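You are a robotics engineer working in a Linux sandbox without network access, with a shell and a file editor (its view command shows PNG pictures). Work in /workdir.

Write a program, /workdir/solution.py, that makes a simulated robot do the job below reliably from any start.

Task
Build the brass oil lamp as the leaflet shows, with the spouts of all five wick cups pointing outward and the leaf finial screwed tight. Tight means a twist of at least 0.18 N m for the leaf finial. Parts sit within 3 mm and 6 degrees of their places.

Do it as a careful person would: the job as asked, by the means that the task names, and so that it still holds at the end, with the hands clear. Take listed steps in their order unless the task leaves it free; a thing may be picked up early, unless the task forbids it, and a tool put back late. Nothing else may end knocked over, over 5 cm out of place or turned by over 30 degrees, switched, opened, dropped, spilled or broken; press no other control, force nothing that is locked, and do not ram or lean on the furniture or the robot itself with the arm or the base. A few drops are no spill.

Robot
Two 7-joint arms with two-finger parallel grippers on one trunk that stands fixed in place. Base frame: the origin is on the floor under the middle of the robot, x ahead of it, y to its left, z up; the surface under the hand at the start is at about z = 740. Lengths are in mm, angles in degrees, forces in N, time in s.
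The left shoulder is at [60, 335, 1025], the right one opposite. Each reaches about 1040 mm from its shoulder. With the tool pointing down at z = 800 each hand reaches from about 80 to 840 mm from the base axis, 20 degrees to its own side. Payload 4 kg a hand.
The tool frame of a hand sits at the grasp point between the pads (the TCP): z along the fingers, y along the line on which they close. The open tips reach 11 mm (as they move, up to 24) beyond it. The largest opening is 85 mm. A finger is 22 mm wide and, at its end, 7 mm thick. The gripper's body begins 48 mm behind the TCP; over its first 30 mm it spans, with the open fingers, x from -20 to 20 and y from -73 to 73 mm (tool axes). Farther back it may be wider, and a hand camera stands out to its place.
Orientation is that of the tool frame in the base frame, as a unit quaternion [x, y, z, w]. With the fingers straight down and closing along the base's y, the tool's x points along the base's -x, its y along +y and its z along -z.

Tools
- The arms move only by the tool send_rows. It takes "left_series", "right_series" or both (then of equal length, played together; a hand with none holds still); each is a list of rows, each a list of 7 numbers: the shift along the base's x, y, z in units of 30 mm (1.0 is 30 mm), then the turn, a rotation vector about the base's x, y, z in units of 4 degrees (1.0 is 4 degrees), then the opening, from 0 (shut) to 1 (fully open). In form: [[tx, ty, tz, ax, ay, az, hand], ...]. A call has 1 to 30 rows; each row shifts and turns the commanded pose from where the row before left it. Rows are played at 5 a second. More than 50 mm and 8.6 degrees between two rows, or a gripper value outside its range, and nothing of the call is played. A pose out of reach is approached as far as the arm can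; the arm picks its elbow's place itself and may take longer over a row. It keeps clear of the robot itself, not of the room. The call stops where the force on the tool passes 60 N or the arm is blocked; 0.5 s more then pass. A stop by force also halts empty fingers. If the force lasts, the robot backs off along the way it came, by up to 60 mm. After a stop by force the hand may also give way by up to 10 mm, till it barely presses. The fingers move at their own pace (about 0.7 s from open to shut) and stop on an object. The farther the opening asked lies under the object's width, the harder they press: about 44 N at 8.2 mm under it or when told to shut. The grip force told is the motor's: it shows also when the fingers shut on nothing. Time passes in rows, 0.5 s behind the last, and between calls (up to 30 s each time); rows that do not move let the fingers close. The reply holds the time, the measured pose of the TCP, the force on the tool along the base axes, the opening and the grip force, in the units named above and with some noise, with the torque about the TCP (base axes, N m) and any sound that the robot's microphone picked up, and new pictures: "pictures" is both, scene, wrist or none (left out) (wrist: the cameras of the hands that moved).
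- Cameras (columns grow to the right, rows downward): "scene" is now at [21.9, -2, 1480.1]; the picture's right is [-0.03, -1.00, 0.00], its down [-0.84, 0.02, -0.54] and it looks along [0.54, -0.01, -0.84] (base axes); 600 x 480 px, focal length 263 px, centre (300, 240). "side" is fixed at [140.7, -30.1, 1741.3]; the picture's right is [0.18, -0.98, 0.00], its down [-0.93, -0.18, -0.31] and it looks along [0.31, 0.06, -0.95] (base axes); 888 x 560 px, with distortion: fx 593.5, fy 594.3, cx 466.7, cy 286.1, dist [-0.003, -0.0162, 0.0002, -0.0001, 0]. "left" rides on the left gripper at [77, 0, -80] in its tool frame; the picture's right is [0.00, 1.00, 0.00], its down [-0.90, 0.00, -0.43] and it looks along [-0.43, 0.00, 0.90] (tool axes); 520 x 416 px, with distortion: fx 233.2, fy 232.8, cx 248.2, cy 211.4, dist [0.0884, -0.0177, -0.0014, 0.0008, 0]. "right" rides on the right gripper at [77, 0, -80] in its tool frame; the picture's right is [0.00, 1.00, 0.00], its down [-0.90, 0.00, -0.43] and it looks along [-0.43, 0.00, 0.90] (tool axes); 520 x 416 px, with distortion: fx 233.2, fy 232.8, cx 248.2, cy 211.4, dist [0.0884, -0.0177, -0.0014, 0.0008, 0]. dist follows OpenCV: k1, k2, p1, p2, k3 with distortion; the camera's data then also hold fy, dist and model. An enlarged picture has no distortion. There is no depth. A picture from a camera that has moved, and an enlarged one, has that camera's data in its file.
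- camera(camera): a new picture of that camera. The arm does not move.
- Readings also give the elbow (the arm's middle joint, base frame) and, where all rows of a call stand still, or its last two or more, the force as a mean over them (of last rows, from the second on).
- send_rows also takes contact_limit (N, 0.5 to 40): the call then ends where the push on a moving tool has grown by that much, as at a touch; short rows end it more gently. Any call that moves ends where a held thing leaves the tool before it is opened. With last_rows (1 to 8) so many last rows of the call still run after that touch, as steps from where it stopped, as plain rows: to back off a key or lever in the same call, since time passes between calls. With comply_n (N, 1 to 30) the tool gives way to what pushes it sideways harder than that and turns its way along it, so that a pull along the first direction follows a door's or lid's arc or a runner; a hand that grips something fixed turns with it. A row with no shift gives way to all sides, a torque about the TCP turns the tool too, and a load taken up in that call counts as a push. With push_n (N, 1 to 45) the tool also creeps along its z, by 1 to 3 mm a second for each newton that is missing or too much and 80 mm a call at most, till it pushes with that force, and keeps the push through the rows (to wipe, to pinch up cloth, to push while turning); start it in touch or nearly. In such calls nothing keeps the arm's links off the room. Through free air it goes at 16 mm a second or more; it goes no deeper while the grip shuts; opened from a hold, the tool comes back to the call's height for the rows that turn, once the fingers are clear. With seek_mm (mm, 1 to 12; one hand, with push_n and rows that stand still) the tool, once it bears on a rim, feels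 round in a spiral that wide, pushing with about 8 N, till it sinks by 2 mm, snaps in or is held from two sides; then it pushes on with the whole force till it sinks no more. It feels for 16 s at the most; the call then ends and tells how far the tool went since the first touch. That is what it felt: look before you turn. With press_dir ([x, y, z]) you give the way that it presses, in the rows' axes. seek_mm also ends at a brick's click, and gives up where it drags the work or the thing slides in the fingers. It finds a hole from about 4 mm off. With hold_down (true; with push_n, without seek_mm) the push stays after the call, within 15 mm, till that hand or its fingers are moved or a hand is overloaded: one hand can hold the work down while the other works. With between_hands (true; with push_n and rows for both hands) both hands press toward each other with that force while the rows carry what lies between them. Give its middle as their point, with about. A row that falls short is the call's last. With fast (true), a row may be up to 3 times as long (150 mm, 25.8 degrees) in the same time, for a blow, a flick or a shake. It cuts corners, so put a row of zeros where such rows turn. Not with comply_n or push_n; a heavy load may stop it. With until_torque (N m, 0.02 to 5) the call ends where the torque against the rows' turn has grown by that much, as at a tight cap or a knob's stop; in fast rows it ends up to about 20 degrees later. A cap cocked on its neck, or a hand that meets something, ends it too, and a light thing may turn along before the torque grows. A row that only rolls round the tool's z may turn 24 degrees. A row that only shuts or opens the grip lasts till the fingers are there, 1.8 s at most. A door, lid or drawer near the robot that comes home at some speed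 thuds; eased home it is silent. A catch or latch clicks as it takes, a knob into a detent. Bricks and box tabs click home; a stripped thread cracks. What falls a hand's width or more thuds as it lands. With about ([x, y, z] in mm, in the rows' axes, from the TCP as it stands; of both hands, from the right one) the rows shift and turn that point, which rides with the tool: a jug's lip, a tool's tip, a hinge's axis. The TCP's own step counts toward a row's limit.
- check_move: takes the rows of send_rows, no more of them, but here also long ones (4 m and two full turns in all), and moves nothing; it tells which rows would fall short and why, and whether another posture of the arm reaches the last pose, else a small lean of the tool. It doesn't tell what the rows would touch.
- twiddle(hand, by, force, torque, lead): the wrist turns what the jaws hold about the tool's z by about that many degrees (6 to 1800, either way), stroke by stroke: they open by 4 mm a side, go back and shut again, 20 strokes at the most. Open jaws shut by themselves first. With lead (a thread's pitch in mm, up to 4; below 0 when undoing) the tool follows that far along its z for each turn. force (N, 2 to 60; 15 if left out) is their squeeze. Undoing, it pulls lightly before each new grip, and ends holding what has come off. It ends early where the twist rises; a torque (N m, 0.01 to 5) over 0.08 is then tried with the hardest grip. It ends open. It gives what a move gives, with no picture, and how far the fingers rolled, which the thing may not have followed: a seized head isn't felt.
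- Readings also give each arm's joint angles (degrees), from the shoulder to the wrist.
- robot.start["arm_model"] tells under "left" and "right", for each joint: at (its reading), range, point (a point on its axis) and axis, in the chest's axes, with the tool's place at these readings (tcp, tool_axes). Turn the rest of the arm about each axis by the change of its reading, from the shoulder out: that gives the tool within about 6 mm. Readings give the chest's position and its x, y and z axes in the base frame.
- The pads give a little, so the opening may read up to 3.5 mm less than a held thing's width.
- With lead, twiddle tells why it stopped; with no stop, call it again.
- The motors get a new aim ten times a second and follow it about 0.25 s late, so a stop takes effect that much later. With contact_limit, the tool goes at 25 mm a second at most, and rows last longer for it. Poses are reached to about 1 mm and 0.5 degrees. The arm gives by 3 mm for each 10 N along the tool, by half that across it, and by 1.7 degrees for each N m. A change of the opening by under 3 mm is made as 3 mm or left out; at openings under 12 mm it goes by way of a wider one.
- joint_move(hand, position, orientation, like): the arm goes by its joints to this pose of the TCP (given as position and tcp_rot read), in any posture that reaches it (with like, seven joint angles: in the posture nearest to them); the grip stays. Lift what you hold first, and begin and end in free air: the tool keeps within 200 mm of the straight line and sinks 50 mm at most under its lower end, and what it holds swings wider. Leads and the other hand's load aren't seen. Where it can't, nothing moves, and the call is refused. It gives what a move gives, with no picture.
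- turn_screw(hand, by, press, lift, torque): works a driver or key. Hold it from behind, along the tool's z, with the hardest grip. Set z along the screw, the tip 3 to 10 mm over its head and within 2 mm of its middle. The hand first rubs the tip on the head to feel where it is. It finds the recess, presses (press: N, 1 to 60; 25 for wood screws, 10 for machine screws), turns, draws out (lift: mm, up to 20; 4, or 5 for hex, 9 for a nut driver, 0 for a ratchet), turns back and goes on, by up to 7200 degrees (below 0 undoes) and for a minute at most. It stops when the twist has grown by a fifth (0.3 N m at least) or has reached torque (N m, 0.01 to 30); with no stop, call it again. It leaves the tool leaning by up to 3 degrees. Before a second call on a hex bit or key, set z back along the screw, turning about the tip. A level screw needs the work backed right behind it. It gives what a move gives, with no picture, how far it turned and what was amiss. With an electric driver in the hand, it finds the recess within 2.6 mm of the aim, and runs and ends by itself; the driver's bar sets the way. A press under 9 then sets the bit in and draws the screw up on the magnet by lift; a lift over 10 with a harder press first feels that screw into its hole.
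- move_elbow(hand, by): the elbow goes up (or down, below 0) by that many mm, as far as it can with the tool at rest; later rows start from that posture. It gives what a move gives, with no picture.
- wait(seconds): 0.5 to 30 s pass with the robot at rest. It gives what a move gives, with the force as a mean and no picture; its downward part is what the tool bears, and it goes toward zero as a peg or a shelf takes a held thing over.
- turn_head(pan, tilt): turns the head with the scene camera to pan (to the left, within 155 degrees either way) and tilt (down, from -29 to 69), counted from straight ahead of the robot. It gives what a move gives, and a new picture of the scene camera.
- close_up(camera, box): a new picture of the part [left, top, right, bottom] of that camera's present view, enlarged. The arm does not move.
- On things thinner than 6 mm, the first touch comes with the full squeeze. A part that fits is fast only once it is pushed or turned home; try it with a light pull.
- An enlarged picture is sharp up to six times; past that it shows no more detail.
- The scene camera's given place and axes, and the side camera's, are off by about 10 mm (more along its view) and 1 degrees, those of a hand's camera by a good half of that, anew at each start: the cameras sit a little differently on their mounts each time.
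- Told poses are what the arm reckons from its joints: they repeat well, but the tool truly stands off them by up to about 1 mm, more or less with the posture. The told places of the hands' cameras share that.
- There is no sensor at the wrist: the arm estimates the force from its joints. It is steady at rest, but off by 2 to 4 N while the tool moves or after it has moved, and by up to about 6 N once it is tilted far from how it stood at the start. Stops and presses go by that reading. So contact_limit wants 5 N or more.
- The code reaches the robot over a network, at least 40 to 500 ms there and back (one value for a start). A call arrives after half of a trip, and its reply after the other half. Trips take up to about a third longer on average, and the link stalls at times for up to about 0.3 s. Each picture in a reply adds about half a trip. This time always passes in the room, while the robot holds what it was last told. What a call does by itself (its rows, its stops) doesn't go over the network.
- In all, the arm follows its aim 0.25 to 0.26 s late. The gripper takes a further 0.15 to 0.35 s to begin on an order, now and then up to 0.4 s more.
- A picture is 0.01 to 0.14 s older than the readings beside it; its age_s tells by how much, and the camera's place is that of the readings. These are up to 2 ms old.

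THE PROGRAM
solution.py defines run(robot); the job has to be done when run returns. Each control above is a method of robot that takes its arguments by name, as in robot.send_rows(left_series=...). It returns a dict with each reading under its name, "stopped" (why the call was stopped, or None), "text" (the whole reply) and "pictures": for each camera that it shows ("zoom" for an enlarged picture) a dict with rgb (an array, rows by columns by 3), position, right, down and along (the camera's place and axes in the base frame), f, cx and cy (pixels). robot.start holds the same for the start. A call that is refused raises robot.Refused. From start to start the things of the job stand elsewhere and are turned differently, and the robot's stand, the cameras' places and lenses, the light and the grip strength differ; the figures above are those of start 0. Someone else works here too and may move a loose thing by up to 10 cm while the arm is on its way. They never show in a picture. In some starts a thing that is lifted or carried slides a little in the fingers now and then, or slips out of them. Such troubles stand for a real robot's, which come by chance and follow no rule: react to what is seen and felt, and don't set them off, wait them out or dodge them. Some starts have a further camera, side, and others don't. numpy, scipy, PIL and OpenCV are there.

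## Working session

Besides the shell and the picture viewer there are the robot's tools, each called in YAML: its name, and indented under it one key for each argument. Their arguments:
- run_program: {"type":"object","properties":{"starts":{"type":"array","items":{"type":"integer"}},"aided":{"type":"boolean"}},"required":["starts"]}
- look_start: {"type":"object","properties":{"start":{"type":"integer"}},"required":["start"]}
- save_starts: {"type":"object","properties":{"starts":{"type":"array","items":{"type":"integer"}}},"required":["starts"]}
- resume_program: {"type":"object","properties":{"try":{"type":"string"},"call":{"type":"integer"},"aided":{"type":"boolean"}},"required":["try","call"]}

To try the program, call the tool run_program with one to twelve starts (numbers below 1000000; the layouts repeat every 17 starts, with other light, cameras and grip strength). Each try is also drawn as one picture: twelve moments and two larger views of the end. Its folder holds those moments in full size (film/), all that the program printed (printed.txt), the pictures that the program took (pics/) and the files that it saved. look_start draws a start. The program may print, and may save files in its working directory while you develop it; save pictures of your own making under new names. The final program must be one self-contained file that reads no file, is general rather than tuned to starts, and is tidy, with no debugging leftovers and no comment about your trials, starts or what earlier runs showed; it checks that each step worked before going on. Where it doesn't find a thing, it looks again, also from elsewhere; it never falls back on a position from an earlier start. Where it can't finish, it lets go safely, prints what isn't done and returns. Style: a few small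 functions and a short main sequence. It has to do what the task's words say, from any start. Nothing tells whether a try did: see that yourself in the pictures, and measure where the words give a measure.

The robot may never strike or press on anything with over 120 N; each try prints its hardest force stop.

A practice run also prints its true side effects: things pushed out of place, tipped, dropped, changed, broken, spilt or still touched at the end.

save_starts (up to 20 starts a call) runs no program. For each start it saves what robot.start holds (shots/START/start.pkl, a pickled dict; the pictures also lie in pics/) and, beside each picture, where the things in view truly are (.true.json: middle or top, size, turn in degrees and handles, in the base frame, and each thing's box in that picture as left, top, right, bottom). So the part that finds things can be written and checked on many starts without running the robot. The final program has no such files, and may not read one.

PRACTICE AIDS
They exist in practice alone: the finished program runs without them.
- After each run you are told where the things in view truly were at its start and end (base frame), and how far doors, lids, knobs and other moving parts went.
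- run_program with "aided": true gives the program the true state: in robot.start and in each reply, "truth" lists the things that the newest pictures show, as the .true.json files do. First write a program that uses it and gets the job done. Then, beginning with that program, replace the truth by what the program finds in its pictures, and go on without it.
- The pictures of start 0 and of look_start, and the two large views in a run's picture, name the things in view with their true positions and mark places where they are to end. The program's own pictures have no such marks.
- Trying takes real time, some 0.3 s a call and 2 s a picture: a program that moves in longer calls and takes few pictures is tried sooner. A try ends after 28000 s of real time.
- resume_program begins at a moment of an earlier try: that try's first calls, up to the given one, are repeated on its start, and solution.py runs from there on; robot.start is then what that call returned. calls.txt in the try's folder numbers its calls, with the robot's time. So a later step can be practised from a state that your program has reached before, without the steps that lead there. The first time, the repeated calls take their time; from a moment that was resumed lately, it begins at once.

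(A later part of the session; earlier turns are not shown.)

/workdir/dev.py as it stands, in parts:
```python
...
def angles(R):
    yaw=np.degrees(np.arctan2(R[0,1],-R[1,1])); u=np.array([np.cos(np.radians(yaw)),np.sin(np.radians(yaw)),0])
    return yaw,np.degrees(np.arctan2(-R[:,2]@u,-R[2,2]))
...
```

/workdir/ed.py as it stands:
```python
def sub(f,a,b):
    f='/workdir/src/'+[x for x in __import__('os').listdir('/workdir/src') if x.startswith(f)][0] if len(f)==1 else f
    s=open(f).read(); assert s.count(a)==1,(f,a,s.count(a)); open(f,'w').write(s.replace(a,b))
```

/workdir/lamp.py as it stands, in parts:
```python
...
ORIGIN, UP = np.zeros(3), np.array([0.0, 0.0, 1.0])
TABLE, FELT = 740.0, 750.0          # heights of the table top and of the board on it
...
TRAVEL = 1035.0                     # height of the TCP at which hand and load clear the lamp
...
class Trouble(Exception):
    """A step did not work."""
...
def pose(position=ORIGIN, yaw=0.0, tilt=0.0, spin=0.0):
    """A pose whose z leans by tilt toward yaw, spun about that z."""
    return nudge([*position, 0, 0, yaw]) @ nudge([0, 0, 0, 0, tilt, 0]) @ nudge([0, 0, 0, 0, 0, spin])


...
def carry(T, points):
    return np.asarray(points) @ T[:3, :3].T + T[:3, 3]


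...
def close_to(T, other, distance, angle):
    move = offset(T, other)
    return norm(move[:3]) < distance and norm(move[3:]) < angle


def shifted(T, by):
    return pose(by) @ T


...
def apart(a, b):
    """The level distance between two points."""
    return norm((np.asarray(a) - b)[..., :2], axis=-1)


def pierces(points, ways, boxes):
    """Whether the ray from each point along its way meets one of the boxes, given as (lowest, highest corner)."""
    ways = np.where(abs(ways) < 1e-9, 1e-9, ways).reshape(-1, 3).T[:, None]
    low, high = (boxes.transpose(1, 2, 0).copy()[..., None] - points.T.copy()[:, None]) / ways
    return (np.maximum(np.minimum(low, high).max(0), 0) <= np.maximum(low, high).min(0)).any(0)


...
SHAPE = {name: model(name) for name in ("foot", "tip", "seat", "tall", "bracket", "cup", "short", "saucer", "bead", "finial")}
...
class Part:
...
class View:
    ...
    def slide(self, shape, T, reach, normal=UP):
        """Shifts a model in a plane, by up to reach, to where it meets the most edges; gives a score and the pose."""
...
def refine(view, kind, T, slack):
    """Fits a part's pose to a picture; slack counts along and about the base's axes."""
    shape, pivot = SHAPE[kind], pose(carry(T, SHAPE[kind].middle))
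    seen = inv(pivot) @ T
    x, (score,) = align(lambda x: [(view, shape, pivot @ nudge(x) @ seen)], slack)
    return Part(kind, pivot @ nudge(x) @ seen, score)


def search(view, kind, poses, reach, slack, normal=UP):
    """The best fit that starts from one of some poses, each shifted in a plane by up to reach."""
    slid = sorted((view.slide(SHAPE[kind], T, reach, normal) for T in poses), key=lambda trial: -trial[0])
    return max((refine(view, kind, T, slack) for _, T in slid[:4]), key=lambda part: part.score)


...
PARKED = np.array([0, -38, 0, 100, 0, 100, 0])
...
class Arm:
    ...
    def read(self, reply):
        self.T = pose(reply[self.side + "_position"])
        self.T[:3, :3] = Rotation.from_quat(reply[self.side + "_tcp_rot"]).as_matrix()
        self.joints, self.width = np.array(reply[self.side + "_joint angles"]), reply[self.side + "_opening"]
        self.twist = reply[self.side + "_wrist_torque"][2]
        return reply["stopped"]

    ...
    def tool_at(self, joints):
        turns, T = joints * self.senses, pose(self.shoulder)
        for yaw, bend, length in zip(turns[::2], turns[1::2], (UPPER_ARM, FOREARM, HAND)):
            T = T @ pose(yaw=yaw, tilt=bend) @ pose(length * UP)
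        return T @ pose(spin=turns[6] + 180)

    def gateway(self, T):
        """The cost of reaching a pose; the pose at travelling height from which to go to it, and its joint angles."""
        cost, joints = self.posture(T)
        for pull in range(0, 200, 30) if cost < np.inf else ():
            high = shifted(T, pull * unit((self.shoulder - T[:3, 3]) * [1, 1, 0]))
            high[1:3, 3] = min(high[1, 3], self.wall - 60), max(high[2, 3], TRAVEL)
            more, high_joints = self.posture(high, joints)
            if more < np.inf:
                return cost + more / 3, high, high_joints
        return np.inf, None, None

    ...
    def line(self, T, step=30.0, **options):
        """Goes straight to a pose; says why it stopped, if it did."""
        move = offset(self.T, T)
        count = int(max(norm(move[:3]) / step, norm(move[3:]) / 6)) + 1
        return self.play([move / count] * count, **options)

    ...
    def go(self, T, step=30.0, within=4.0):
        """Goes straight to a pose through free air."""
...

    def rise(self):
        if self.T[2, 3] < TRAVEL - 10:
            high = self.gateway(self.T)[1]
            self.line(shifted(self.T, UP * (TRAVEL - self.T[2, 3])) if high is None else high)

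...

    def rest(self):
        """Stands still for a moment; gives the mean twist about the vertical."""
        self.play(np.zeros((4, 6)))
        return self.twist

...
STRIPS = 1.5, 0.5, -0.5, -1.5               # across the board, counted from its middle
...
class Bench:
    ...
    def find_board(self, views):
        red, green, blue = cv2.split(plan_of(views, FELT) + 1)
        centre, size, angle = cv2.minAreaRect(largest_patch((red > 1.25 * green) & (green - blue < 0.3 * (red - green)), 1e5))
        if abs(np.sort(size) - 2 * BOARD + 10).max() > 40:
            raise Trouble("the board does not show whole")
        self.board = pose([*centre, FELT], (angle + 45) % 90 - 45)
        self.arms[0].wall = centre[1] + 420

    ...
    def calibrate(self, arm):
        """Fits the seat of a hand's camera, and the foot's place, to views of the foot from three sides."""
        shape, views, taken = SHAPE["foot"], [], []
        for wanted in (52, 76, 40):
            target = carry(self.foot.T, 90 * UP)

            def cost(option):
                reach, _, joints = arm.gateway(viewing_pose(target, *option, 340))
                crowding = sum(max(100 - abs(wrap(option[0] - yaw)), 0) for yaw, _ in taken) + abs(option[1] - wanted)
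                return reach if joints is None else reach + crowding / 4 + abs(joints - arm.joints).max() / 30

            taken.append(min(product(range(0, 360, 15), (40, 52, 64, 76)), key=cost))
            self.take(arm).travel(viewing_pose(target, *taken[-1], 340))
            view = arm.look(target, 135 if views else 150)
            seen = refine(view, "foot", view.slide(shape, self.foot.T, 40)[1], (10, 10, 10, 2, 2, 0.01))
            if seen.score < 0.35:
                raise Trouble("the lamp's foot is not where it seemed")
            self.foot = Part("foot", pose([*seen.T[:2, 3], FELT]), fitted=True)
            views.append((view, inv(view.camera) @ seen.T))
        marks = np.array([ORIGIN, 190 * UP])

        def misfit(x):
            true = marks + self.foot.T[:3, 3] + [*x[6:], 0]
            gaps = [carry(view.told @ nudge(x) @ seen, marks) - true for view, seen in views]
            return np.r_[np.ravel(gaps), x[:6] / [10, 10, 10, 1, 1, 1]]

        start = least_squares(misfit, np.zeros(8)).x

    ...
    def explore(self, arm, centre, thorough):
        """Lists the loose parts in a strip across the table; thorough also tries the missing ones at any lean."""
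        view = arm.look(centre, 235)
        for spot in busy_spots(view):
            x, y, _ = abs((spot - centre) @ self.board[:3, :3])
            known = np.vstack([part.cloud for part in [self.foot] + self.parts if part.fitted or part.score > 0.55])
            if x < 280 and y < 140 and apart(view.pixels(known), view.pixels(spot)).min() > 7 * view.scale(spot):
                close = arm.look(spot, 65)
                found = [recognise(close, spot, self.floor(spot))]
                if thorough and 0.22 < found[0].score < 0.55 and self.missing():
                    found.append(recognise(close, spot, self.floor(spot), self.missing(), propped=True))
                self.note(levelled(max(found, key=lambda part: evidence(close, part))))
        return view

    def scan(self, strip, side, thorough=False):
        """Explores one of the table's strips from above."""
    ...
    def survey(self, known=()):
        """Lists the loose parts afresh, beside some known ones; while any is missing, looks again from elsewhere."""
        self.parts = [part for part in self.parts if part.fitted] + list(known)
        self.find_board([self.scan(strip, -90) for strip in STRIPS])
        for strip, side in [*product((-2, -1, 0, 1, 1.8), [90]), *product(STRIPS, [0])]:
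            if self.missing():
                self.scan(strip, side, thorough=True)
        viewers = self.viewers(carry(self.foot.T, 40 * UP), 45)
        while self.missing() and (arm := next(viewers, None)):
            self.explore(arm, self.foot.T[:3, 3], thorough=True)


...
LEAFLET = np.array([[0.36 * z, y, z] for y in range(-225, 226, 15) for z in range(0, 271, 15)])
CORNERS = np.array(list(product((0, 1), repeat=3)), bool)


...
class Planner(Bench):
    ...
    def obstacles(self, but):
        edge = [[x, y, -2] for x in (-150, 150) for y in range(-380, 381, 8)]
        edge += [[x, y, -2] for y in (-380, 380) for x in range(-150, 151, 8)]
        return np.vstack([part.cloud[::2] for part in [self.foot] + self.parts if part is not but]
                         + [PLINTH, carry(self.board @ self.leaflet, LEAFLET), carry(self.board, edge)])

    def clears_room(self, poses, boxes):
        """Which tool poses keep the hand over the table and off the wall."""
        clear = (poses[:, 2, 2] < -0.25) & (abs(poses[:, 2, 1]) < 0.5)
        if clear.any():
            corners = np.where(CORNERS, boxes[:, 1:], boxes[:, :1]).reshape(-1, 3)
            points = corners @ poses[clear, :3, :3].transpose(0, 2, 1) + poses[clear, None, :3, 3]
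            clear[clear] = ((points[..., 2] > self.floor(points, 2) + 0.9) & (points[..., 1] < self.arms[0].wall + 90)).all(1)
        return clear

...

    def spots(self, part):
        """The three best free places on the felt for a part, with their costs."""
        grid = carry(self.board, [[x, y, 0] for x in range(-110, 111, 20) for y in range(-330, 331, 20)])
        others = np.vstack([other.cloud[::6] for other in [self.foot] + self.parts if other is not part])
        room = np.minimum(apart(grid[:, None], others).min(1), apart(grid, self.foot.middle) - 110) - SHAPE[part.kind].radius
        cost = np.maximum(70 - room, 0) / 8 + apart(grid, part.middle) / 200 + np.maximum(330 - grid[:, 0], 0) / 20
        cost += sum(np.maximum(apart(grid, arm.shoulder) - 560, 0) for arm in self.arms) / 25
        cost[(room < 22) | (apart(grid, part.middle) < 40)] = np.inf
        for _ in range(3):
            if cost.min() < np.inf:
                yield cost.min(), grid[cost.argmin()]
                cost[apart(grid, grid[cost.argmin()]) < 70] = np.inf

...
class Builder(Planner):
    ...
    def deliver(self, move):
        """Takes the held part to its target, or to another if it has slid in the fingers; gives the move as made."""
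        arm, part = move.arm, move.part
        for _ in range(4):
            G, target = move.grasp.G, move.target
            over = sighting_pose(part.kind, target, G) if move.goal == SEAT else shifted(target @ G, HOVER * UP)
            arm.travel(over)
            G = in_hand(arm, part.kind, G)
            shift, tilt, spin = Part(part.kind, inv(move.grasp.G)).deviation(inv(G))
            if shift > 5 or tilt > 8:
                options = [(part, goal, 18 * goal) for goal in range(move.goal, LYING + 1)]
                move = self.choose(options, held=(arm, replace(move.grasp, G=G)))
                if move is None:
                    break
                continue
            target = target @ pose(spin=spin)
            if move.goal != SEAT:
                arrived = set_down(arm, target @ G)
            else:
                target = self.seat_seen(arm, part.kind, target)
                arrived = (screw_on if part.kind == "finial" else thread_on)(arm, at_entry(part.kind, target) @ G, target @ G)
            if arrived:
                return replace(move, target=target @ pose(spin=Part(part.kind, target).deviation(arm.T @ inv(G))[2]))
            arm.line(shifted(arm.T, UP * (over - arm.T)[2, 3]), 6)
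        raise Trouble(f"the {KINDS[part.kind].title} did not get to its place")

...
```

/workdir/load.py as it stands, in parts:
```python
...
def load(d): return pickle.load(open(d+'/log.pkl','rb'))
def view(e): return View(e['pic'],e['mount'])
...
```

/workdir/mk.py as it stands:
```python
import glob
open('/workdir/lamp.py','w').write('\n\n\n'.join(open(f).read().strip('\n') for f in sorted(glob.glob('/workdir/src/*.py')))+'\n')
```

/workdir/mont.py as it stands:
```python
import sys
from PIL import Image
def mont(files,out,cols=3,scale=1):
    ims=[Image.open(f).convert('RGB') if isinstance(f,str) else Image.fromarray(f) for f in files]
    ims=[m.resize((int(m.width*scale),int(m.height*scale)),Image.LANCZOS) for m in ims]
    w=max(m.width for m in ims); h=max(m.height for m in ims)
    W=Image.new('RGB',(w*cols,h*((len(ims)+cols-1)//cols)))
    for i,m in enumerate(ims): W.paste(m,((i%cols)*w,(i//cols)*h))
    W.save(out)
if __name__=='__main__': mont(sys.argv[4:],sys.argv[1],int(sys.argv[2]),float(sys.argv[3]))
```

```bash
cd /workdir; python3 - <<'E'
import re,glob
for d in ['022_start51','022_start55','023_start55','023_start58','023_start59']:
    B=open('runs/'+d+'/calls_full.txt').read().split('--- ')[1:]
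    for i,b in enumerate(B):
        if 'left the tool' in b:
            print('==',d)
            for blk in B[i-2:i+1]:
                head=blk.split('\n')[0]; side='left' if 'left' in head else 'right'
                g=lambda k:(re.search(rf'^{k}: (.*)$',blk,re.M) or [0,''])[1]
                head=re.sub(r"'position.*|'like.*|\{|\}|'|_series|send_rows ",'',head)
                print('  ',head[:60],'|',g('t'),g(side+'_position'),'w',g(side+'_opening'),g(side+'_gripper_force'),g('heard'),(re.search(r'in row \d+',blk) or [''])[0])
E
```

```text
== 022_start51
   235 joint_move hand: right,  | 474.6 [512.2, -162.4, 1035.6] w 24.8 42.5  
   236 joint_move hand: right,  | 477.8 [584.6, -104.4, 1035.0] w 24.8 42.8  
   237 right: (7, [-0.0, -0.01, -6.2, -0.05, 0.02, 0.02, 0.0]) | 479.8 [584.3, -104.1, 849.4] w 0.0 27.1 thud in row 7
== 022_start51
   458 left: (5, [0.0, 0.0, 2.17, 0.0, 0.0, 0.0, 0.0]) | 879.9 [462.6, 286.2, 856.9] w 41.6 42.7  
   459 left: (6, [0.0, 0.0, 5.94, 0.0, 0.0, 0.0, 0.0]) | 881.9 [462.9, 286.4, 1035.1] w 41.6 42.3  
   460 joint_move hand: left,  | 883.9 [473.4, 242.5, 1036.6] w 5.2 1.4 thud 
== 022_start55
   63 right: (7, [0.0, 0.0, 6.01, 0.0, 0.0, 0.0, 0.0]) | 155.6 [660.6, -15.4, 1034.9] w 26.9 39.7  
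   64 joint_move hand: right,  | 160.9 [421.0, -145.1, 1035.3] w 26.9 39.9  
   65 right: (7, [0.0, -0.0, -6.08, -0.0, -0.01, 0.04, 0.0]) | 162.4 [421.5, -144.9, 962.9] w 0.0 22.4 thud in row 3
== 022_start55
   238 left: (9, [0.0, 0.0, -1.17, 0.0, 0.0, 0.0, 4.34]), conta | 546.4 [653.0, 366.0, 779.7] w 40.8 0.1  
   239 left: (1, [0.0, 0.0, 0.0, 0.0, 0.0, 0.0, 0.0]) | 547.8 [653.4, 367.0, 782.3] w 26.9 39.8  
   240 left: (5, [0.0, 0.0, 2.17, 0.0, 0.0, 0.0, 0.0]) | 549.9 [653.3, 366.1, 844.0] w 0.0 24.2  in row 5
== 022_start55
   291 left: (9, [0.0, 0.0, -1.15, 0.0, 0.0, 0.0, 4.34]), conta | 665.2 [652.4, 354.7, 780.3] w 41.1 0.0  
   292 left: (1, [0.0, 0.0, 0.0, 0.0, 0.0, 0.0, 0.0]) | 666.8 [652.6, 354.9, 780.7] w 26.9 39.2  
   293 left: (5, [0.0, 0.0, 2.17, 0.0, 0.0, 0.0, 0.0]) | 668.2 [652.3, 354.1, 837.2] w 0.0 21.9  in row 5
== 022_start55
   346 left: (9, [0.0, 0.0, -1.16, 0.0, 0.0, 0.0, 4.34]), conta | 791.7 [653.9, 361.4, 780.7] w 40.8 0.1  
   347 left: (1, [0.0, 0.0, 0.0, 0.0, 0.0, 0.0, 0.0]) | 793.1 [654.0, 361.6, 782.1] w 26.9 39.9  
   348 left: (5, [0.0, 0.0, 2.17, 0.0, 0.0, 0.0, 0.0]) | 794.6 [654.7, 361.4, 837.4] w 0.0 24.4  in row 5
== 022_start55
   522 right: (1, [0.0, 0.0, 0.0, 0.0, 0.0, 0.0, 0.0]) | 1158.8 [462.3, -278.3, 790.8] w 41.7 39.4  
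   523 right: (5, [0.0, 0.0, 2.17, 0.0, 0.0, 0.0, 0.0]) | 1160.5 [463.0, -279.2, 856.7] w 42.0 0.1  
   524 right: (6, [0.0, 0.0, 5.94, 0.0, 0.0, 0.0, 0.0]) | 1161.2 [462.4, -278.9, 863.8] w 8.0 1.7  in row 1
== 023_start55
   90 joint_move hand: right,  | 246.9 [563.9, -209.4, 1034.2] w 41.7 38.8  
   91 joint_move hand: right,  | 251.5 [523.7, -147.5, 1034.4] w 41.7 39.9  
   92 right: (7, [0.01, 0.01, -6.18, -0.06, -0.03, -0.03, 0.0]) | 253.2 [524.9, -147.2, 921.1] w 10.9 2.0 thud in row 5
== 023_start55
   145 right: (9, [0.0, 0.0, -1.19, 0.0, 0.0, 0.0, 5.93]), cont | 375.8 [546.5, -102.0, 785.5] w 55.6 0.0  
   146 right: (1, [0.0, 0.0, 0.0, 0.0, 0.0, 0.0, 0.0]) | 377.6 [546.5, -102.1, 785.4] w 41.7 39.7  
   147 right: (5, [0.0, 0.0, 2.17, 0.0, 0.0, 0.0, 0.0]) | 379.4 [546.8, -102.2, 851.7] w 30.4 0.1  in row 5
== 023_start58
   176 left: (9, [0.0, 0.0, -1.18, 0.0, 0.0, 0.0, 4.34]), conta | 409.6 [600.7, 411.9, 779.6] w 41.2 0.1  
   177 left: (1, [0.0, 0.0, 0.0, 0.0, 0.0, 0.0, 0.0]) | 411.1 [601.4, 411.5, 782.7] w 25.2 36.0  
   178 left: (5, [0.0, 0.0, 2.17, 0.0, 0.0, 0.0, 0.0]) | 412.6 [600.9, 411.4, 844.6] w 0.0 20.4  in row 5
== 023_start59
   375 left: (1, [0.0, 0.0, 0.0, 0.0, 0.0, 0.0, 0.0]) | 881.4 [403.4, 290.8, 779.3] w 25.2 43.2  
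   376 left: (5, [0.0, 0.0, 2.17, 0.0, 0.0, 0.0, 0.0]) | 883.0 [403.6, 290.6, 844.4] w 25.2 42.8  
   377 left: (7, [0.0, 0.0, 6.35, 0.0, 0.0, 0.0, 0.0]) | 885.4 [403.9, 290.1, 1034.7] w 0.0 29.2 thud in row 7
```

```bash
cd /workdir; grep -h "^survey" runs/022_start5*/full.txt runs/023_start*/full.txt | tr ' ' '\n' | grep ":" | awk -F'[/:]' '$3<0.64{print $1"/"$2":"$3}' | sort | uniq -c | awk '{printf "%s(%s) ", $2,$1}'; echo; grep -h -A1 "joint_move" runs/023_start*/calls_full.txt | grep -c "^None"; grep -c joint_move runs/023_start*/calls_full.txt; grep -h -i "refus" runs/023_start*/calls.txt | cut -c1-300 | head -5; cat load.py harness.py; python3 - <<'E'
import pickle,numpy as np,glob
for f in sorted(glob.glob('runs/023_start59/state*.pkl'),key=lambda f:int(f.split('state')[1][:-4]))[-4:]:
    st=pickle.load(open(f,'rb')); print(f,[(k,T[:3,3].round(),round(s,2)) for k,T,s,ft in st['parts'] if not ft])
E
```

```text
bea/48:0.53(1) bea/48:0.54(1) bea/91:0.43(1) bra/0:0.63(2) bra/1:0.63(1) bracket/0:0.57(1) bracket/0:0.60(2) bracket/0:0.61(1) bracket/0:0.62(2) bracket/0:0.63(2) cup/0:0.48(1) cup/0:0.49(3) cup/1:0.48(2) cup/5:0.48(1) cup/63:0.63(3) cup/66:0.62(1) fin/0:0.59(1) fin/0:0.60(1) fin/0:0.61(1) fin/100:0.47(1) fin/1:0.53(1) finial/0:0.54(1) finial/0:0.55(1) tal/90:0.57(1) tal/90:0.58(1) tal/90:0.59(1) tall/90:0.57(1) tall/90:0.58(1) 
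1
runs/023_start54/calls_full.txt:52
runs/023_start55/calls_full.txt:91
runs/023_start56/calls_full.txt:53
runs/023_start57/calls_full.txt:69
runs/023_start58/calls_full.txt:66
runs/023_start59/calls_full.txt:79
runs/023_start60/calls_full.txt:66
runs/023_start65/calls_full.txt:13
import pickle,glob,numpy as np
from lamp import *
import harness
from mont import mont
def load(d): return pickle.load(open(d+'/log.pkl','rb'))
def view(e): return View(e['pic'],e['mount'])
def overlay(view,items,flip=True,up=1):
    im=np.clip(view.rgb,0,255).astype(np.uint8)
    if up!=1: im=cv2.resize(im,None,fx=up,fy=up,interpolation=cv2.INTER_CUBIC)
    for shape,T in items:
        p,at,n=view.edges(shape,T)
        if not len(p): continue
        s,w=view.match(at,n,max(1.2,.3*view.scale(carry(T,shape.middle))))
        for a,ww in zip(at,w): cv2.circle(im,tuple(np.int32(((a+.5)*up-.5)*8)),8,(0,255,0) if ww>.4 else (0,80,255),-1,shift=3)
    return im[::-1,::-1].copy() if flip else im
def emulate(e,point,radius):
    base=e['pic']; v=view(e); q=carry(inv(v.camera),point); f=min(6*233.2,208*q[2]/radius)
    cx,cy=260-f*q[0]/q[2],208-f*q[1]/q[2]
    U,V=np.meshgrid(np.arange(520,dtype=np.float32),np.arange(416,dtype=np.float32)); X,Y=(U+.5-cx)/f,(V+.5-cy)/f
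    out=None; best=np.zeros((416,520))
    for t in [base]+e['tiles']:
        u,w=np.float32(X*t['f']+t['cx']-.5),np.float32(Y*t['f']+t['cy']-.5)
        inner=np.minimum(np.minimum(u,519-u),np.minimum(w,415-w))
        if out is not None and not (inner>best).any(): continue
        src=t['rgb'] if t['f']<1.4*f else cv2.GaussianBlur(t['rgb'],(0,0),.4*t['f']/f)
        im=cv2.remap(src,u,w,cv2.INTER_CUBIC)
        if out is None: out=im; ref=im.astype(float); continue
        ok=(inner>3)&(ref.max(2)<200)&(im.max(2)<200)
        if ok.sum()>200: im=np.uint8(np.clip(im*(ref[ok].mean()/im[ok].mean()),0,255))
        m=inner>best; out[m]=im[m]; best=np.maximum(best,inner)
    v=View(dict(base,rgb=out,f=f,cx=cx,cy=cy),e['mount']); v.raw=out; return v

def truth_pose(k,c,t):
    """rough pose from truth (lean direction unknown for slight tilts)"""
    T=pose(c,t['yaw']-90,t['tilt'],90 if k=='finial' else 0)
    if k=='cup' and t['tilt']==0: T=T@pose([-4,0,0])
    return T@pose(-SHAPE[k].middle)
def side(v,T,w,z0,z1,s=10,shape=None):
    C,A=v.camera[:3,3],v.camera[:3,:3]; O,ax=T[:3,3],T[:3,2]; u=unit(np.cross(ax,C-O))
    K=np.array([[v.f,0,v.centre[0]],[0,v.f,v.centre[1]],[0,0,1]]); M=K@A.T@np.c_[u/s,-ax/s,O-u*w+ax*z1-C]
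    im=cv2.warpPerspective(np.uint8(v.rgb),M,(int(2*w*s),int((z1-z0)*s)),flags=cv2.WARP_INVERSE_MAP|cv2.INTER_CUBIC)
    if shape is not None:
        p,at,n=v.edges(shape,T); q=np.c_[at,np.ones(len(at))]@inv(M).T
        for a in q[:,:2]/q[:,2:]: cv2.circle(im,tuple(np.int32(a*8)),10,(0,255,255),-1,shift=3)
    for z in range(0,int(z1),5): cv2.putText(im,'-%d'%z,(0,int((z1-z)*s)+4),0,.4,(255,255,255),1)
    return im
X={'left':np.array([0.45,4.85,-7.15,-0.16,-0.67,-0.33]),'right':np.array([1.55,-2.2,-6.08,0.29,0.37,0.43])}
def near(i):
    global NL
    if 'NL' not in globals(): NL=pickle.load(open('runs/007_start0/log.pkl','rb'))
    return View(NL[i],nudge(X[NL[i]['hand']]))
def multi(views,k,T,slack=(3,3,1.5,3,3,5)):
    x,f=align(lambda x:[(v,SHAPE[k],T@nudge(x)) for v in views],slack); return T@nudge(x),np.round(f,2)
"""dev only: logs calls"""
import pickle, time, traceback, numpy as np
NAMES={'copper drip saucer':'saucer','five-armed bracket':'bracket','fluted bead':'bead','leaf finial':'finial','oil lamp foot':'foot','short baluster':'short','spouted wick cup':'cup','tall baluster':'tall','leaflet':'leaflet','red felt board':'board'}
class Proxy:
    def __init__(s,robot):
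        s._r=robot; s.start=robot.start; s.Refused=robot.Refused; s.calls=[]; s.last=robot.start; s.truth=[]; s.t=0; s._truth(robot.start)
    def _truth(s,r):
        for t in r.get('truth') or []:
            s.truth=[u for u in s.truth if not(u['name']==t['name'] and (t['name']!='spouted wick cup' or np.linalg.norm(np.subtract(u['centre'],t['centre']))<15))]+[t]
    def __getattr__(s,name):
        f=getattr(s._r,name)
        def call(**k):
            try: r=f(**k)
            except s.Refused as e:
                s.calls.append((name,k,None)); raise
            s.calls.append((name,k,r)); s.last=r; s.t=r.get('t',s.t); s._truth(r); return r
        return call
def things(truth): return [(NAMES.get(t['name'],t['name']),np.array(t['centre'],float),t) for t in truth]
def compare(parts,truth,lamp):
    out=[]; used=set()
    for k,c,t in things(truth):
        if k in('leaflet','board','foot'): continue
        near=[p for p in parts if np.linalg.norm(p.middle[:2]-c[:2])<22]
        if not near: out.append(f'MISS {k} {c} t{t["tilt"]}'); continue
        for p in near:
            used.add(id(p))
            bad=p.kind!=k or abs(lamp.lean(p.T)-t['tilt'])>12
            out.append(('BAD ' if bad else '')+f'{k}/{t["tilt"]}:'+(f'{p.kind}/{lamp.lean(p.T):.0f}' if bad else '')+f'{p.score:.2f}')
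    for p in parts:
        if id(p) not in used: out.append(f'FALSE {p.kind} {p.middle.round()} {p.score:.2f}')
    return ' '.join(out)
runs/023_start59/state365.pkl [('bead', array([403., 287., 749.]), np.float64(0.76)), ('finial', array([466., -21., 750.]), np.float64(0.59))]
runs/023_start59/state425.pkl [('finial', array([466., -20., 751.]), np.float64(0.61)), ('bead', array([828.,  72., 754.]), np.float64(0.43))]
runs/023_start59/state488.pkl [('finial', array([466., -20., 751.]), np.float64(0.59)), ('bead', array([847., -35., 747.]), np.float64(0.53))]
runs/023_start59/state549.pkl [('finial', array([466., -20., 751.]), np.float64(0.6)), ('bead', array([848., -35., 746.]), np.float64(0.54))]
```

```bash
cd /workdir; for d in runs/023_start{54,56,57,58,59,60}; do echo "== $d"; grep "^#" $d/full.txt | awk '{printf "%s %s %s %s| ", $3,$4,$5,$6}'; echo; grep -v "^#\|roll\|^cal\|^survey" $d/full.txt | awk '/False|stop|Looking/ {print; next} /^ (hand|loc|insp|tip|seat|lamp)\[/ {for(i=1;i<=NF;i++) if($i ~ /^0\.[0-9][0-9]$/){ if($i<0.58) print; break}}' | cut -c1-130; done
```

```text
== runs/023_start54
bead/0 lU(-12,-12) c12 w27g6| finial/100 rU(37,-63) c27 w26g2| tall/0 rS(33,33) c8 w35g0| bracket/0 lS(33,33) c13 w27g1| cup/1 rS(-1,-0) c4 w42g1| cup/0 lS(-0,-0) c3 w42g0| cup/1 rS(-11,-12) c6 w42g0| cup/7 rS(17,24) c5 w42g0| cup/0 lS(-0,-0) c7 w42g0| short/1 lS(32,33) c6 w27g0| saucer/0 lS(-0,-0) c1 w24g0| bead/0 lS(-0,-0) c12 w27g3| finial/0 lS(0,-0) c3 w5g0| 
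 loc[40] True finial 0.48 l92.8 err[1.5 1.3 1.9] t95 y175.0
 loc[42] True finial 0.57 l0.0 err[ 0.3 -1.9  0.6] t0 y174.0
  stop z-aim 4.3 step1.0 F[-0.6  0.2 -0.3] stopped in row 14 (left hand): the force
== runs/023_start56
cup/63 rU(0,-63) c26 w51g12| cup/65 lU(-7,-68) c26 w42g7| finial/102 rU(-57,45) c32 w26g8| tall/0 lS(33,33) c9 w35g0| bracket/0 lS(33,33) c10 w27g1| cup/0 lS(-0,-0) c1 w42g0| cup/0 lS(0,-0) c1 w42g0| cup/1 rS(1,-0) c3 w42g0| cup/1 rS(0,-0) c3 w42g0| cup/0 rS(0,-0) c4 w42g0| cup/1 lS(-0,-0) c5 w42g0| short/0 lS(33,33) c7 w27g0| saucer/16 lS(-0,-0) c4 w24g0| bead/1 lS(-0,-0) c13 w27g3| finial/0 lS(-0,-0) c4 w5g0| 
 loc[32] False cup 0.67 l64.6 err[3.7 4.  1.4] t65 y-63.0
 loc[38] False finial 0.62 l0.0 err[-0.8  0.7  0.3] t0 y144.0
 insp[62] False 0.86 d[0. 0. 0.] l0.5 yaw3.5
  stop z-aim 4.4 step1.0 F[-0.5  0.9  2.4] stopped in row 16 (left hand): the force
== runs/023_start57
tall/90 lL(12,12) c16 w35g1| tall/90 rU(33,-57) c16 w35g0| finial/87 rL(3,-2) c14 w26g0| finial/101 lU(33,-68) c44 w26g2| tall/0 lS(33,33) c8 w35g0| bracket/0 lS(33,33) c14 w27g3| cup/1 lS(-1,-0) c1 w42g0| cup/1 lS(-1,-0) c2 w42g0| cup/1 rS(1,-0) c3 w42g0| cup/1 rS(-0,-0) c1 w42g0| cup/2 rS(2,-0) c1 w42g0| cup/0 lS(-0,-0) c5 w42g0| short/1 lS(33,33) c7 w27g0| saucer/0 rS(-0,-0) c7 w24g0| bead/1 lS(-0,-0) c12 w27g1| finial/1 lS(-0,-0) c2 w5g0| 
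 loc[56] False finial 0.73 l101.1 err[-0.7  0.2  0.4] t101 y-15.0
Looking again, as the fingers shut to 0 mm on a width of 42 mm.
 lamp[82] 0.56 [403.6 130.9] err[ 0.6 -0.1  0. ] t0 y121.0
== runs/023_start58
tall/90 rL(0,-0) c9 w35g0| tall/90 rU(33,-57) c13 w35g0| finial/101 rL(-11,-2) c11 w26g0| finial/102 lU(39,-63) c32 w26g2| tall/0 lS(33,33) c7 w35g0| bracket/0 lS(33,33) c10 w27g1| bracket/0 lS(33,33) c12 w27g1| cup/0 lS(0,-0) c1 w42g0| cup/1 lS(1,-0) c4 w42g0| cup/4 lS(-4,-0) c1 w42g0| cup/3 rS(-3,-0) c3 w42g0| cup/0 rS(0,-0) c4 w42g0| short/0 rS(-33,-33) c8 w27g0| saucer/22 rS(-10,12) c11 w24g0| bead/37 lS(21,57) c24 w27g3| finial/1 lS(1,-0) c3 w5g0| 
 loc[45] False finial 0.75 l102.4 err[-0.4  0.9  1.1] t102 y-72.0
 hand[47] w24.4 0.56 d[  2.4  -0.8  -1.6 -16.1  -1.3   9.8] l1.9 err[1.4 0.3 2.3] t3 y-80.0
 loc[48] True finial 0.48 l0.0 err[0.5 0.3 0.5] t0 y-81.0
Looking again, as the five-armed bracket slipped out of the fingers.
  stop z-aim 4.2 step1.0 F[1.3 0.9 1.9] stopped in row 15 (left hand): the force
== runs/023_start59
cup/1 rU(-0,-0) c10 w42g0| cup/65 rU(-3,-68) c16 w42g2| finial/103 rU(-58,45) c31 w26g8| tall/1 lS(33,33) c9 w35g0| bracket/1 lS(33,33) c11 w27g1| cup/1 rS(-1,-0) c3 w42g0| cup/0 lS(-0,-0) c4 w42g1| cup/0 rS(0,-0) c3 w42g0| cup/3 lS(3,-0) c3 w42g0| cup/1 lS(-12,-12) c14 w42g0| short/1 lS(32,33) c6 w27g0| saucer/0 lS(-0,-0) c2 w24g0| bead/0 lS(24,24) c14 w27g5| 
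 loc[54] False finial 0.59 l0.0 err[-0.4 -1.7 -0.4] t0 y66.0
Looking again, as the fluted bead slipped out of the fingers.
 lamp[93] 0.52 [590.5  78.7] err[0.5 0.7 0. ] t0 y-161.0
 lamp[128] 0.51 [588.9  78. ] err[-1.1  0.   0. ] t0 y-161.0
 lamp[181] 0.52 [589.2  77.9] err[-0.8 -0.1  0. ] t0 y-161.0
== runs/023_start60
bead/0 lU(-0,-0) c3 w27g1| short/92 lL(-10,-10) c12 w27g0| short/92 lU(29,-63) c19 w27g0| tall/90 lL(0,-0) c11 w35g0| tall/90 lU(33,-57) c15 w35g0| finial/102 rL(12,2) c24 w26g0| finial/101 rU(33,-68) c32 w26g2| tall/0 lS(33,33) c9 w35g0| bracket/0 lS(33,33) c12 w27g1| cup/1 lS(-1,-0) c2 w42g0| cup/1 lS(1,-0) c1 w42g0| cup/2 lS(26,24) c6 w42g0| cup/1 rS(-1,-0) c3 w42g0| cup/3 rS(-3,-0) c3 w42g0| cup/1 rS(1,-0) c2 w42g0| cup/2 lS(-26,-24) c24 w42g1| short/0 lS(-33,-33) c8 w27g0| saucer/0 lS(0,-0) c4 w24g0| bead/0 lS(0,-0) c10 w27g1| finial/0 lS(0,-0) c3 w5g0| 
 loc[54] False finial 0.81 l100.8 err[0.1 0.9 0.7] t102 y161.0
 insp[69] False 0.81 d[0. 0. 0.] l0.7 yaw-6.7
 insp[85] False 0.85 d[0. 0. 0.] l0.7 yaw-4.0
  stop z-aim 4.2 step1.0 F[-3.4  0.2  2.6] stopped in row 7 (left hand): the force 
  stop z-aim 4.5 step1.0 F[-2.3 -0.1  0.5] stopped in row 16 (left hand): the force
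```

```bash
cd /workdir; for d in runs/023_start{54,55,56,57,58,60}; do echo "== $d"; grep "roll\|tighten\|screwed" $d/full.txt | sed 's/stopped in row/STOP/; s/(left hand): the torque grew//' | awk '{printf "%s;", $0} END {print ""}' | sed 's/  */ /g' | cut -c1-900; done
```

```text
== runs/023_start54
 roll 180 z983.3 tw0.07 j7 -118 STOP 4 ; roll 8 z983.2 tw0.11 j7 -110 ; tighten 0.04; roll 180 z981.3 tw-0.04 j7 -135 STOP 3 ; roll 8 z981.3 tw0.37 j7 -128 ; tighten 0.20; roll 165 z981.3 tw-0.38 j7 -114 STOP 4 ; roll 8 z981.3 tw0.66 j7 -108 ; tighten 0.52; screwed True 0.0 j[ 21.1 40.5 -4.2 59.7 2.5 79.5 -107.2];
== runs/023_start55
 roll 180 z988.9 tw0.04 j7 -73 STOP 11 (left hand): the torque gre; roll 8 z988.9 tw-0.18 j7 -66 ; tighten 0.00; roll 180 z987.0 tw-0.13 j7 -73 STOP 12 (left hand): the torque gre; roll 8 z987.0 tw-0.11 j7 -66 ; tighten 0.01; roll 180 z981.8 tw-0.41 j7 -132 STOP 4 ; roll 8 z981.8 tw0.03 j7 -126 ; tighten 0.23; roll 160 z981.8 tw-0.31 j7 -119 STOP 3 ; roll 8 z981.8 tw0.36 j7 -114 ; tighten 0.34; screwed True -1.7 j[ 25.8 39. -1.2 62.1 0.6 78.6 -112.9];
== runs/023_start56
 roll 180 z986.2 tw0.11 j7 -105 STOP 6 ; roll 8 z986.2 tw0.02 j7 -98 ; tighten -0.01; roll 180 z983.3 tw0.13 j7 -99 STOP 7 ; roll 8 z983.3 tw0.11 j7 -92 ; tighten 0.00; roll 180 z981.4 tw-0.07 j7 -126 STOP 3 ; roll 8 z981.4 tw0.45 j7 -119 ; tighten 0.31; screwed True -0.4 j[ 24.6 36.2 2.6 67.3 -1.1 76.7 -118.7];
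== runs/023_start57
 roll 180 z987.2 tw0.2 j7 -37 STOP 16 (left hand): the torque gre; roll 8 z987.2 tw0.21 j7 -29 ; tighten 0.03; roll 180 z983.1 tw0.0 j7 -129 STOP 3 ; roll 8 z983.1 tw0.68 j7 -123 ; tighten 0.30; screwed True -0.2 j[ 32.4 15.4 3.4 100.6 -1.1 63.8 -122.4];
== runs/023_start58
 roll 180 z986.8 tw-0.02 j7 -105 STOP 6 ; roll 8 z986.8 tw-0.02 j7 -98 ; tighten 0.02; roll 180 z985.2 tw0.08 j7 -94 STOP 8 ; roll 8 z985.2 tw0.03 j7 -87 ; tighten 0.01; roll 180 z982.5 tw0.12 j7 -125 STOP 4 ; roll 8 z982.5 tw0.21 j7 -118 ; tighten 0.00; roll 180 z981.1 tw-0.28 j7 -127 STOP 4 ; roll 8 z981.1 tw0.25 j7 -121 ; tighten 0.26; screwed True -0.6 j[ 26.3 30.8 1.8 76.9 -1.3 71.9 -120.4];
== runs/023_start60
 roll 180 z983.8 tw0.12 j7 -94 STOP 9 ; roll 8 z983.7 tw-0.18 j7 -87 ; tighten 0.00; roll 110 z983.5 tw0.0 j7 -21 STOP 10 (left hand): the torque gre; roll 8 z983.5 tw0.03 j7 -13 ; tighten 0.03; roll 180 z981.1 tw0.07 j7 19 STOP 23 (left hand): the torque gre; roll 8 z981.1 tw0.13 j7 26 ; tighten 0.18; roll -7 z981.1 tw0.05 j7 20 ; roll 180 z980.2 tw-0.09 j7 -128 STOP 4 ; roll 8 z980.2 tw0.44 j7 -122 ; tighten 0.33; screwed True -1.4 j[ 33.5 9.8 -2.1 108.7 0.3 61.4 -121.3];
```

```bash
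cd /workdir; python3 - <<'E'
from load import *
L=load('runs/023_start59')['log']
st=pickle.load(open('runs/023_start59/state549.pkl','rb')); print((st['board']@st['leaflet'])[:3].round(2))
print([ (t['centre'],t['yaw']) for t in load('runs/023_start59')['truth'] if t['name']=='leaflet'])
for i,l in enumerate(L):
    if i>90 and l['fits']:
        k,T,s=max(l['fits'],key=lambda f:f[2])
        if T[0,3]>760 and s>0.38: print(i,k,T[:3,3].round(),round(s,2))
E
```

```text
[[ 1.0000e+00 -6.0000e-02  0.0000e+00  8.1519e+02]
 [ 6.0000e-02  1.0000e+00  0.0000e+00  3.7500e+01]
 [ 0.0000e+00  0.0000e+00  1.0000e+00  7.4000e+02]]
[([908.0, 74.0, 873.0], -88.0)]
111 bead [867. -55. 753.] 0.42
116 bead [828.  72. 754.] 0.43
148 bead [867. -55. 753.] 0.42
152 bead [830.  73. 752.] 0.39
173 cup [857.  -3. 737.] 0.4
174 bead [847. -35. 747.] 0.53
175 bead [853. -13. 746.] 0.41
198 bead [864. -71. 754.] 0.41
203 bead [829.  73. 753.] 0.38
223 bead [852. -13. 746.] 0.39
224 bead [848. -35. 746.] 0.54
225 bead [852. -13. 746.] 0.4
```

```bash
cd /workdir; cp -r src /tmp/src_023; cat ed.py; python3 - <<'E'
from ed import sub
# --- arm: heights
sub('d','''    def gateway(self, T):
        """The cost of reaching a pose; the pose at travelling height from which to go to it, and its joint angles."""''','''    def gateway(self, T, height=TRAVEL):
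        """The cost of reaching a pose; the pose at travelling height from which to go to it, and its joint angles."""''')
sub('d','max(high[2, 3], TRAVEL)','max(high[2, 3], height)')
s=open('src/d_arm.py').read()
a=s.index('    def rise(self):'); b=s.index('    def rest(self):')
s=s[:a]+'''    def rise(self, height=TRAVEL):
        if self.T[2, 3] < height - 5:
            high = self.gateway(self.T, height)[1]
            self.line(shifted(self.T, UP * (height - self.T[2, 3])) if high is None else high)

    def route(self, start, end, height=TRAVEL, halvings=2):
        """The postures by which the arm goes from one to another without letting the tool sink far under a height."""
        between = (start + end) / 2
        tool = self.tool_at(between)[:3, 3]
        if tool[2] > height - 20 or not halvings:
            return [end]
        between[1] -= np.degrees((height - tool[2]) / max(apart(tool, self.shoulder), 200))
        return self.route(start, between, height, halvings - 1) + self.route(between, end, height, halvings - 1)

    def swing(self, postures, halvings=2):
        """Goes through some postures by the joints; in halves where a move is refused."""
        for joints in postures:
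            T = self.tool_at(joints)
            try:
                stopped = self.read(self.robot.joint_move(
                    hand=self.side, position=T[:3, 3].tolist(), like=[float(j) for j in joints],
                    orientation=Rotation.from_matrix(T[:3, :3]).as_quat().tolist()))
            except self.robot.Refused:
                stopped = self.swing([(self.joints + joints) / 2, joints], halvings - 1) if halvings else "it found no way"
            if stopped:
                raise Trouble(f"the {self.side} arm could not swing: {stopped}")

    def travel(self, T, height=TRAVEL):
        """Goes to a pose by way of the free air at a height."""
        _, high, joints = self.gateway(T, height)
        if high is None:
            raise Trouble(f"a place is out of the {self.side} arm's reach")
        self.rise(height)
        self.swing(self.route(self.joints, joints, height))
        if not close_to(high, T, 0.5, 0.5):
            self.go(T)

    @property
    def parked(self):
        return abs(self.joints - PARKED).max() < 15

    def park(self):
        if not self.parked:
            self.rise()
            self.swing(self.route(self.joints, PARKED))

'''+s[b:]
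open('src/d_arm.py','w').write(s)
# --- planner
sub('f','''    def spots(self, part):''','''    def carrying_height(self, move, T):
        """The least height at which the hand and its load pass clear over everything on their way to a pose."""
        arm, points = move.arm, self.obstacles(move.part)
        load = carry(inv(move.grasp.G), SHAPE[move.part.kind].cloud)
        boxes = np.vstack([move.grasp.boxes, [[load.min(0), load.max(0)], WRIST]])

        def clear(tool):
            return (carry(tool, corners_of(boxes))[:, 2].min() > FELT + 45
                    and not pierces(carry(inv(tool), points), -tool[2, :3], boxes + [[-20], [20]]).any())

        for height in np.arange(arm.T[2, 3], TRAVEL, 25):
            start, end = arm.gateway(arm.T, height)[2], arm.gateway(T, height)[2]
            stops = [] if start is None or end is None else [start] + arm.route(start, end, height)
            if stops and all(clear(arm.tool_at(j)) for a, b in zip(stops, stops[1:]) for j in np.linspace(a, b, 16)):
                return height
        return TRAVEL

    def spots(self, part):''')
sub('f','''            corners = np.where(CORNERS, boxes[:, 1:], boxes[:, :1]).reshape(-1, 3)
            points = corners @ poses''','''            points = corners_of(boxes) @ poses''')
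sub('f','''CORNERS = np.array(list(product((0, 1), repeat=3)), bool)
''','''WRIST = [[-90, -90, -400], [90, 90, -220]]      # a box round the wrist and the forearm's end, in the tool's frame
''')
sub('a','''def pierces(''','''def corners_of(boxes):
    return np.where(list(product((False, True), repeat=3)), boxes[:, 1:], boxes[:, :1]).reshape(-1, 3)


def pierces(''')
sub('g','''            arm.travel(over)
''','''            arm.travel(over, self.carrying_height(move, over))
''')
# --- calibration
sub('e','''        for wanted in (52, 76, 40):
            target''','''        for wanted in (52, 76, 40, 64, 52):
            target''')
sub('e','''            seen = refine(view, "foot", view.slide(shape, self.foot.T, 40)[1], (10, 10, 10, 2, 2, 0.01))
            if seen.score < 0.35:
                raise Trouble("the lamp's foot is not where it seemed")
            self.foot = Part("foot", pose([*seen.T[:2, 3], FELT]), fitted=True)
            views.append((view, inv(view.camera) @ seen.T))
''','''            poses = [shifted(self.foot.T, lift * UP) for lift in range(-18, 19, 9)]
            seen = search(view, "foot", poses, 50, (10, 10, 10, 2, 2, 0.01))
            if seen.score > 0.45:
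                self.foot = Part("foot", pose([*seen.T[:2, 3], FELT]), fitted=True)
                views.append((view, inv(view.camera) @ seen.T))
            if len(views) == 3:
                break
        else:
            raise Trouble("the lamp's foot is not where it seemed")
''')
sub('e','''            if x < 280 and y < 140 and apart(''','''            beyond, aside, _ = carry(inv(self.board @ self.leaflet), spot)
            if x > 280 or y > 140 or (beyond > 0 and abs(aside) < 280):
                continue
            if apart(''')
sub('e','''        self.find_board([self.scan(strip, -90) for strip in STRIPS])
''','''        views = [self.scan(strip, -90) for strip in STRIPS]
        with suppress(Trouble):
            self.find_board(views)
''')
E
python3 mk.py; grep -n "CORNERS" lamp.py; sed -n '/def explore/,/return view/p' lamp.py; cat off.py
```

```text
def sub(f,a,b):
    f='/workdir/src/'+[x for x in __import__('os').listdir('/workdir/src') if x.startswith(f)][0] if len(f)==1 else f
    s=open(f).read(); assert s.count(a)==1,(f,a,s.count(a)); open(f,'w').write(s.replace(a,b))
    def explore(self, arm, centre, thorough):
        """Lists the loose parts in a strip across the table; thorough also tries the missing ones at any lean."""
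        view = arm.look(centre, 235)
        for spot in busy_spots(view):
            x, y, _ = abs((spot - centre) @ self.board[:3, :3])
            known = np.vstack([part.cloud for part in [self.foot] + self.parts if part.fitted or part.score > 0.55])
            beyond, aside, _ = carry(inv(self.board @ self.leaflet), spot)
            if x > 280 or y > 140 or (beyond > 0 and abs(aside) < 280):
                continue
            if apart(view.pixels(known), view.pixels(spot)).min() > 7 * view.scale(spot):
                close = arm.look(spot, 65)
                found = [recognise(close, spot, self.floor(spot))]
                if thorough and 0.22 < found[0].score < 0.55 and self.missing():
                    found.append(recognise(close, spot, self.floor(spot), self.missing(), propped=True))
                self.note(levelled(max(found, key=lambda part: evidence(close, part))))
        return view
"""offline planner test on the true layouts"""
import os; os.environ['OMP_NUM_THREADS']=os.environ['OPENBLAS_NUM_THREADS']='1'
from load import *
import json,sys,time
class R: pass
def bench(n,cls=None):
    r=R(); r.start=pickle.load(open(f'shots/{n}/start.pkl','rb')); b=(cls or Planner)(r); th={}
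    for m in (n,):
        for f in sorted(glob.glob(f'shots/{m}/pics/*.true.json')):
            for t in json.load(open(f))['things']: th[(t['name'],tuple(t['centre']))]=t
    T=harness.things(th.values())
    for k,c,t in T:
        if k=='board': b.board=pose([*c[:2],750],t['yaw']+90); b.arms[0].wall=c[1]+420
    b.leaflet=pose([230,0,-10])
    for k,c,t in T:
        if k=='leaflet': b.leaflet=inv(b.board)@pose([*c[:2],740],t['yaw']+90)@pose([-96,0,0])
        elif k=='foot': b.foot=Part('foot',pose([*c[:2],750]),1,True)
        elif k!='board':
            P=truth_pose(k,c,t)
            if k=='cup' and t['tilt']>40:
                P=pose(c,np.random.uniform(0,360),65,np.random.uniform(45,315))@pose(-SHAPE[k].middle)
            if k=='bracket': P=pose([*c[:2],750],t['yaw']+90)
            if k=='cup' and t['tilt']==0: P[2,3]-=1
            if t['tilt']>10: cl=carry(P,SHAPE[k].cloud); P=shifted(P,-UP*(cl[:,2]-b.floor(cl,-3)).min())
            b.parts.append(levelled(Part(k,P,1)))
    for a in b.arms: a.joints=PARKED.copy()
    return b
def tilt(T): return np.degrees(np.arctan2(T[2,0]*-1,-T[2,2]))
def show(m): return f"{m.part.kind[:3]}{lean(m.part.T):.0f}:{m.arm.side[0]}{'SUL'[m.goal]}({tilt(m.part.T@m.grasp.G):.0f},{tilt(m.target@m.grasp.G):.0f})c{m.cost:.0f}"+(f"w{m.grasp.width}g{m.grasp.cost:.0f}+{m.target[2,3]-750:.0f}" if lean(m.part.T)>10 else "")
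def sim(n):
    np.random.seed(n); b=bench(n); t0=time.time(); s=b.foot_spot(()); out=[f'L{n} foot {(s-b.foot.T[:3,3])[:2]}']
    if apart(s,b.foot.middle)>1:
        m=b.plan(b.foot,UPRIGHT,targets=[(0,pose(s))]); out.append(show(m) if m else 'NOFOOT'); b.foot.T=pose(s)
    for _ in range(12):
        m=b.tidying_move()
        if not m: break
        out.append(show(m)); m.part.T=m.target
        m.part.laid=m.goal==LYING
        if m.part.kind=='finial' and m.goal==LYING: m.part.T=min((T for T in resting_poses('finial',m.part.middle,FELT) if lean(T)>100),key=lambda T:norm(T[:3,2]-m.target[:3,2]))
        m.part.T=levelled(m.part).T
        for a in b.arms: a.joints=PARKED+(a is m.arm)*50
    out.append('|')
    for kind in list(KINDS)[1:]:
        for i in range(KINDS[kind].count):
            for _ in range(4):
                m=b.next_move(kind)
                if m is None: out.append('NONE '+kind); break
                out+=[show(m)]*bool(m.goal or m.cost>17); m.part.T=m.target
                for a in b.arms: a.joints=PARKED+(a is m.arm)*50
                if m.goal==SEAT: m.part.fitted=True; break
            else: out.append('LOOP')
    return ' '.join(out)+f' {time.time()-t0:.0f}s'
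if __name__=='__main__':
    import multiprocessing as mp
    t0=time.time(); print({k:len(grasps(k)) for k in KINDS},time.time()-t0)
    for o in mp.Pool(2).imap(sim,[int(a) for a in sys.argv[1:]] or range(17)): print(o,flush=True)
```

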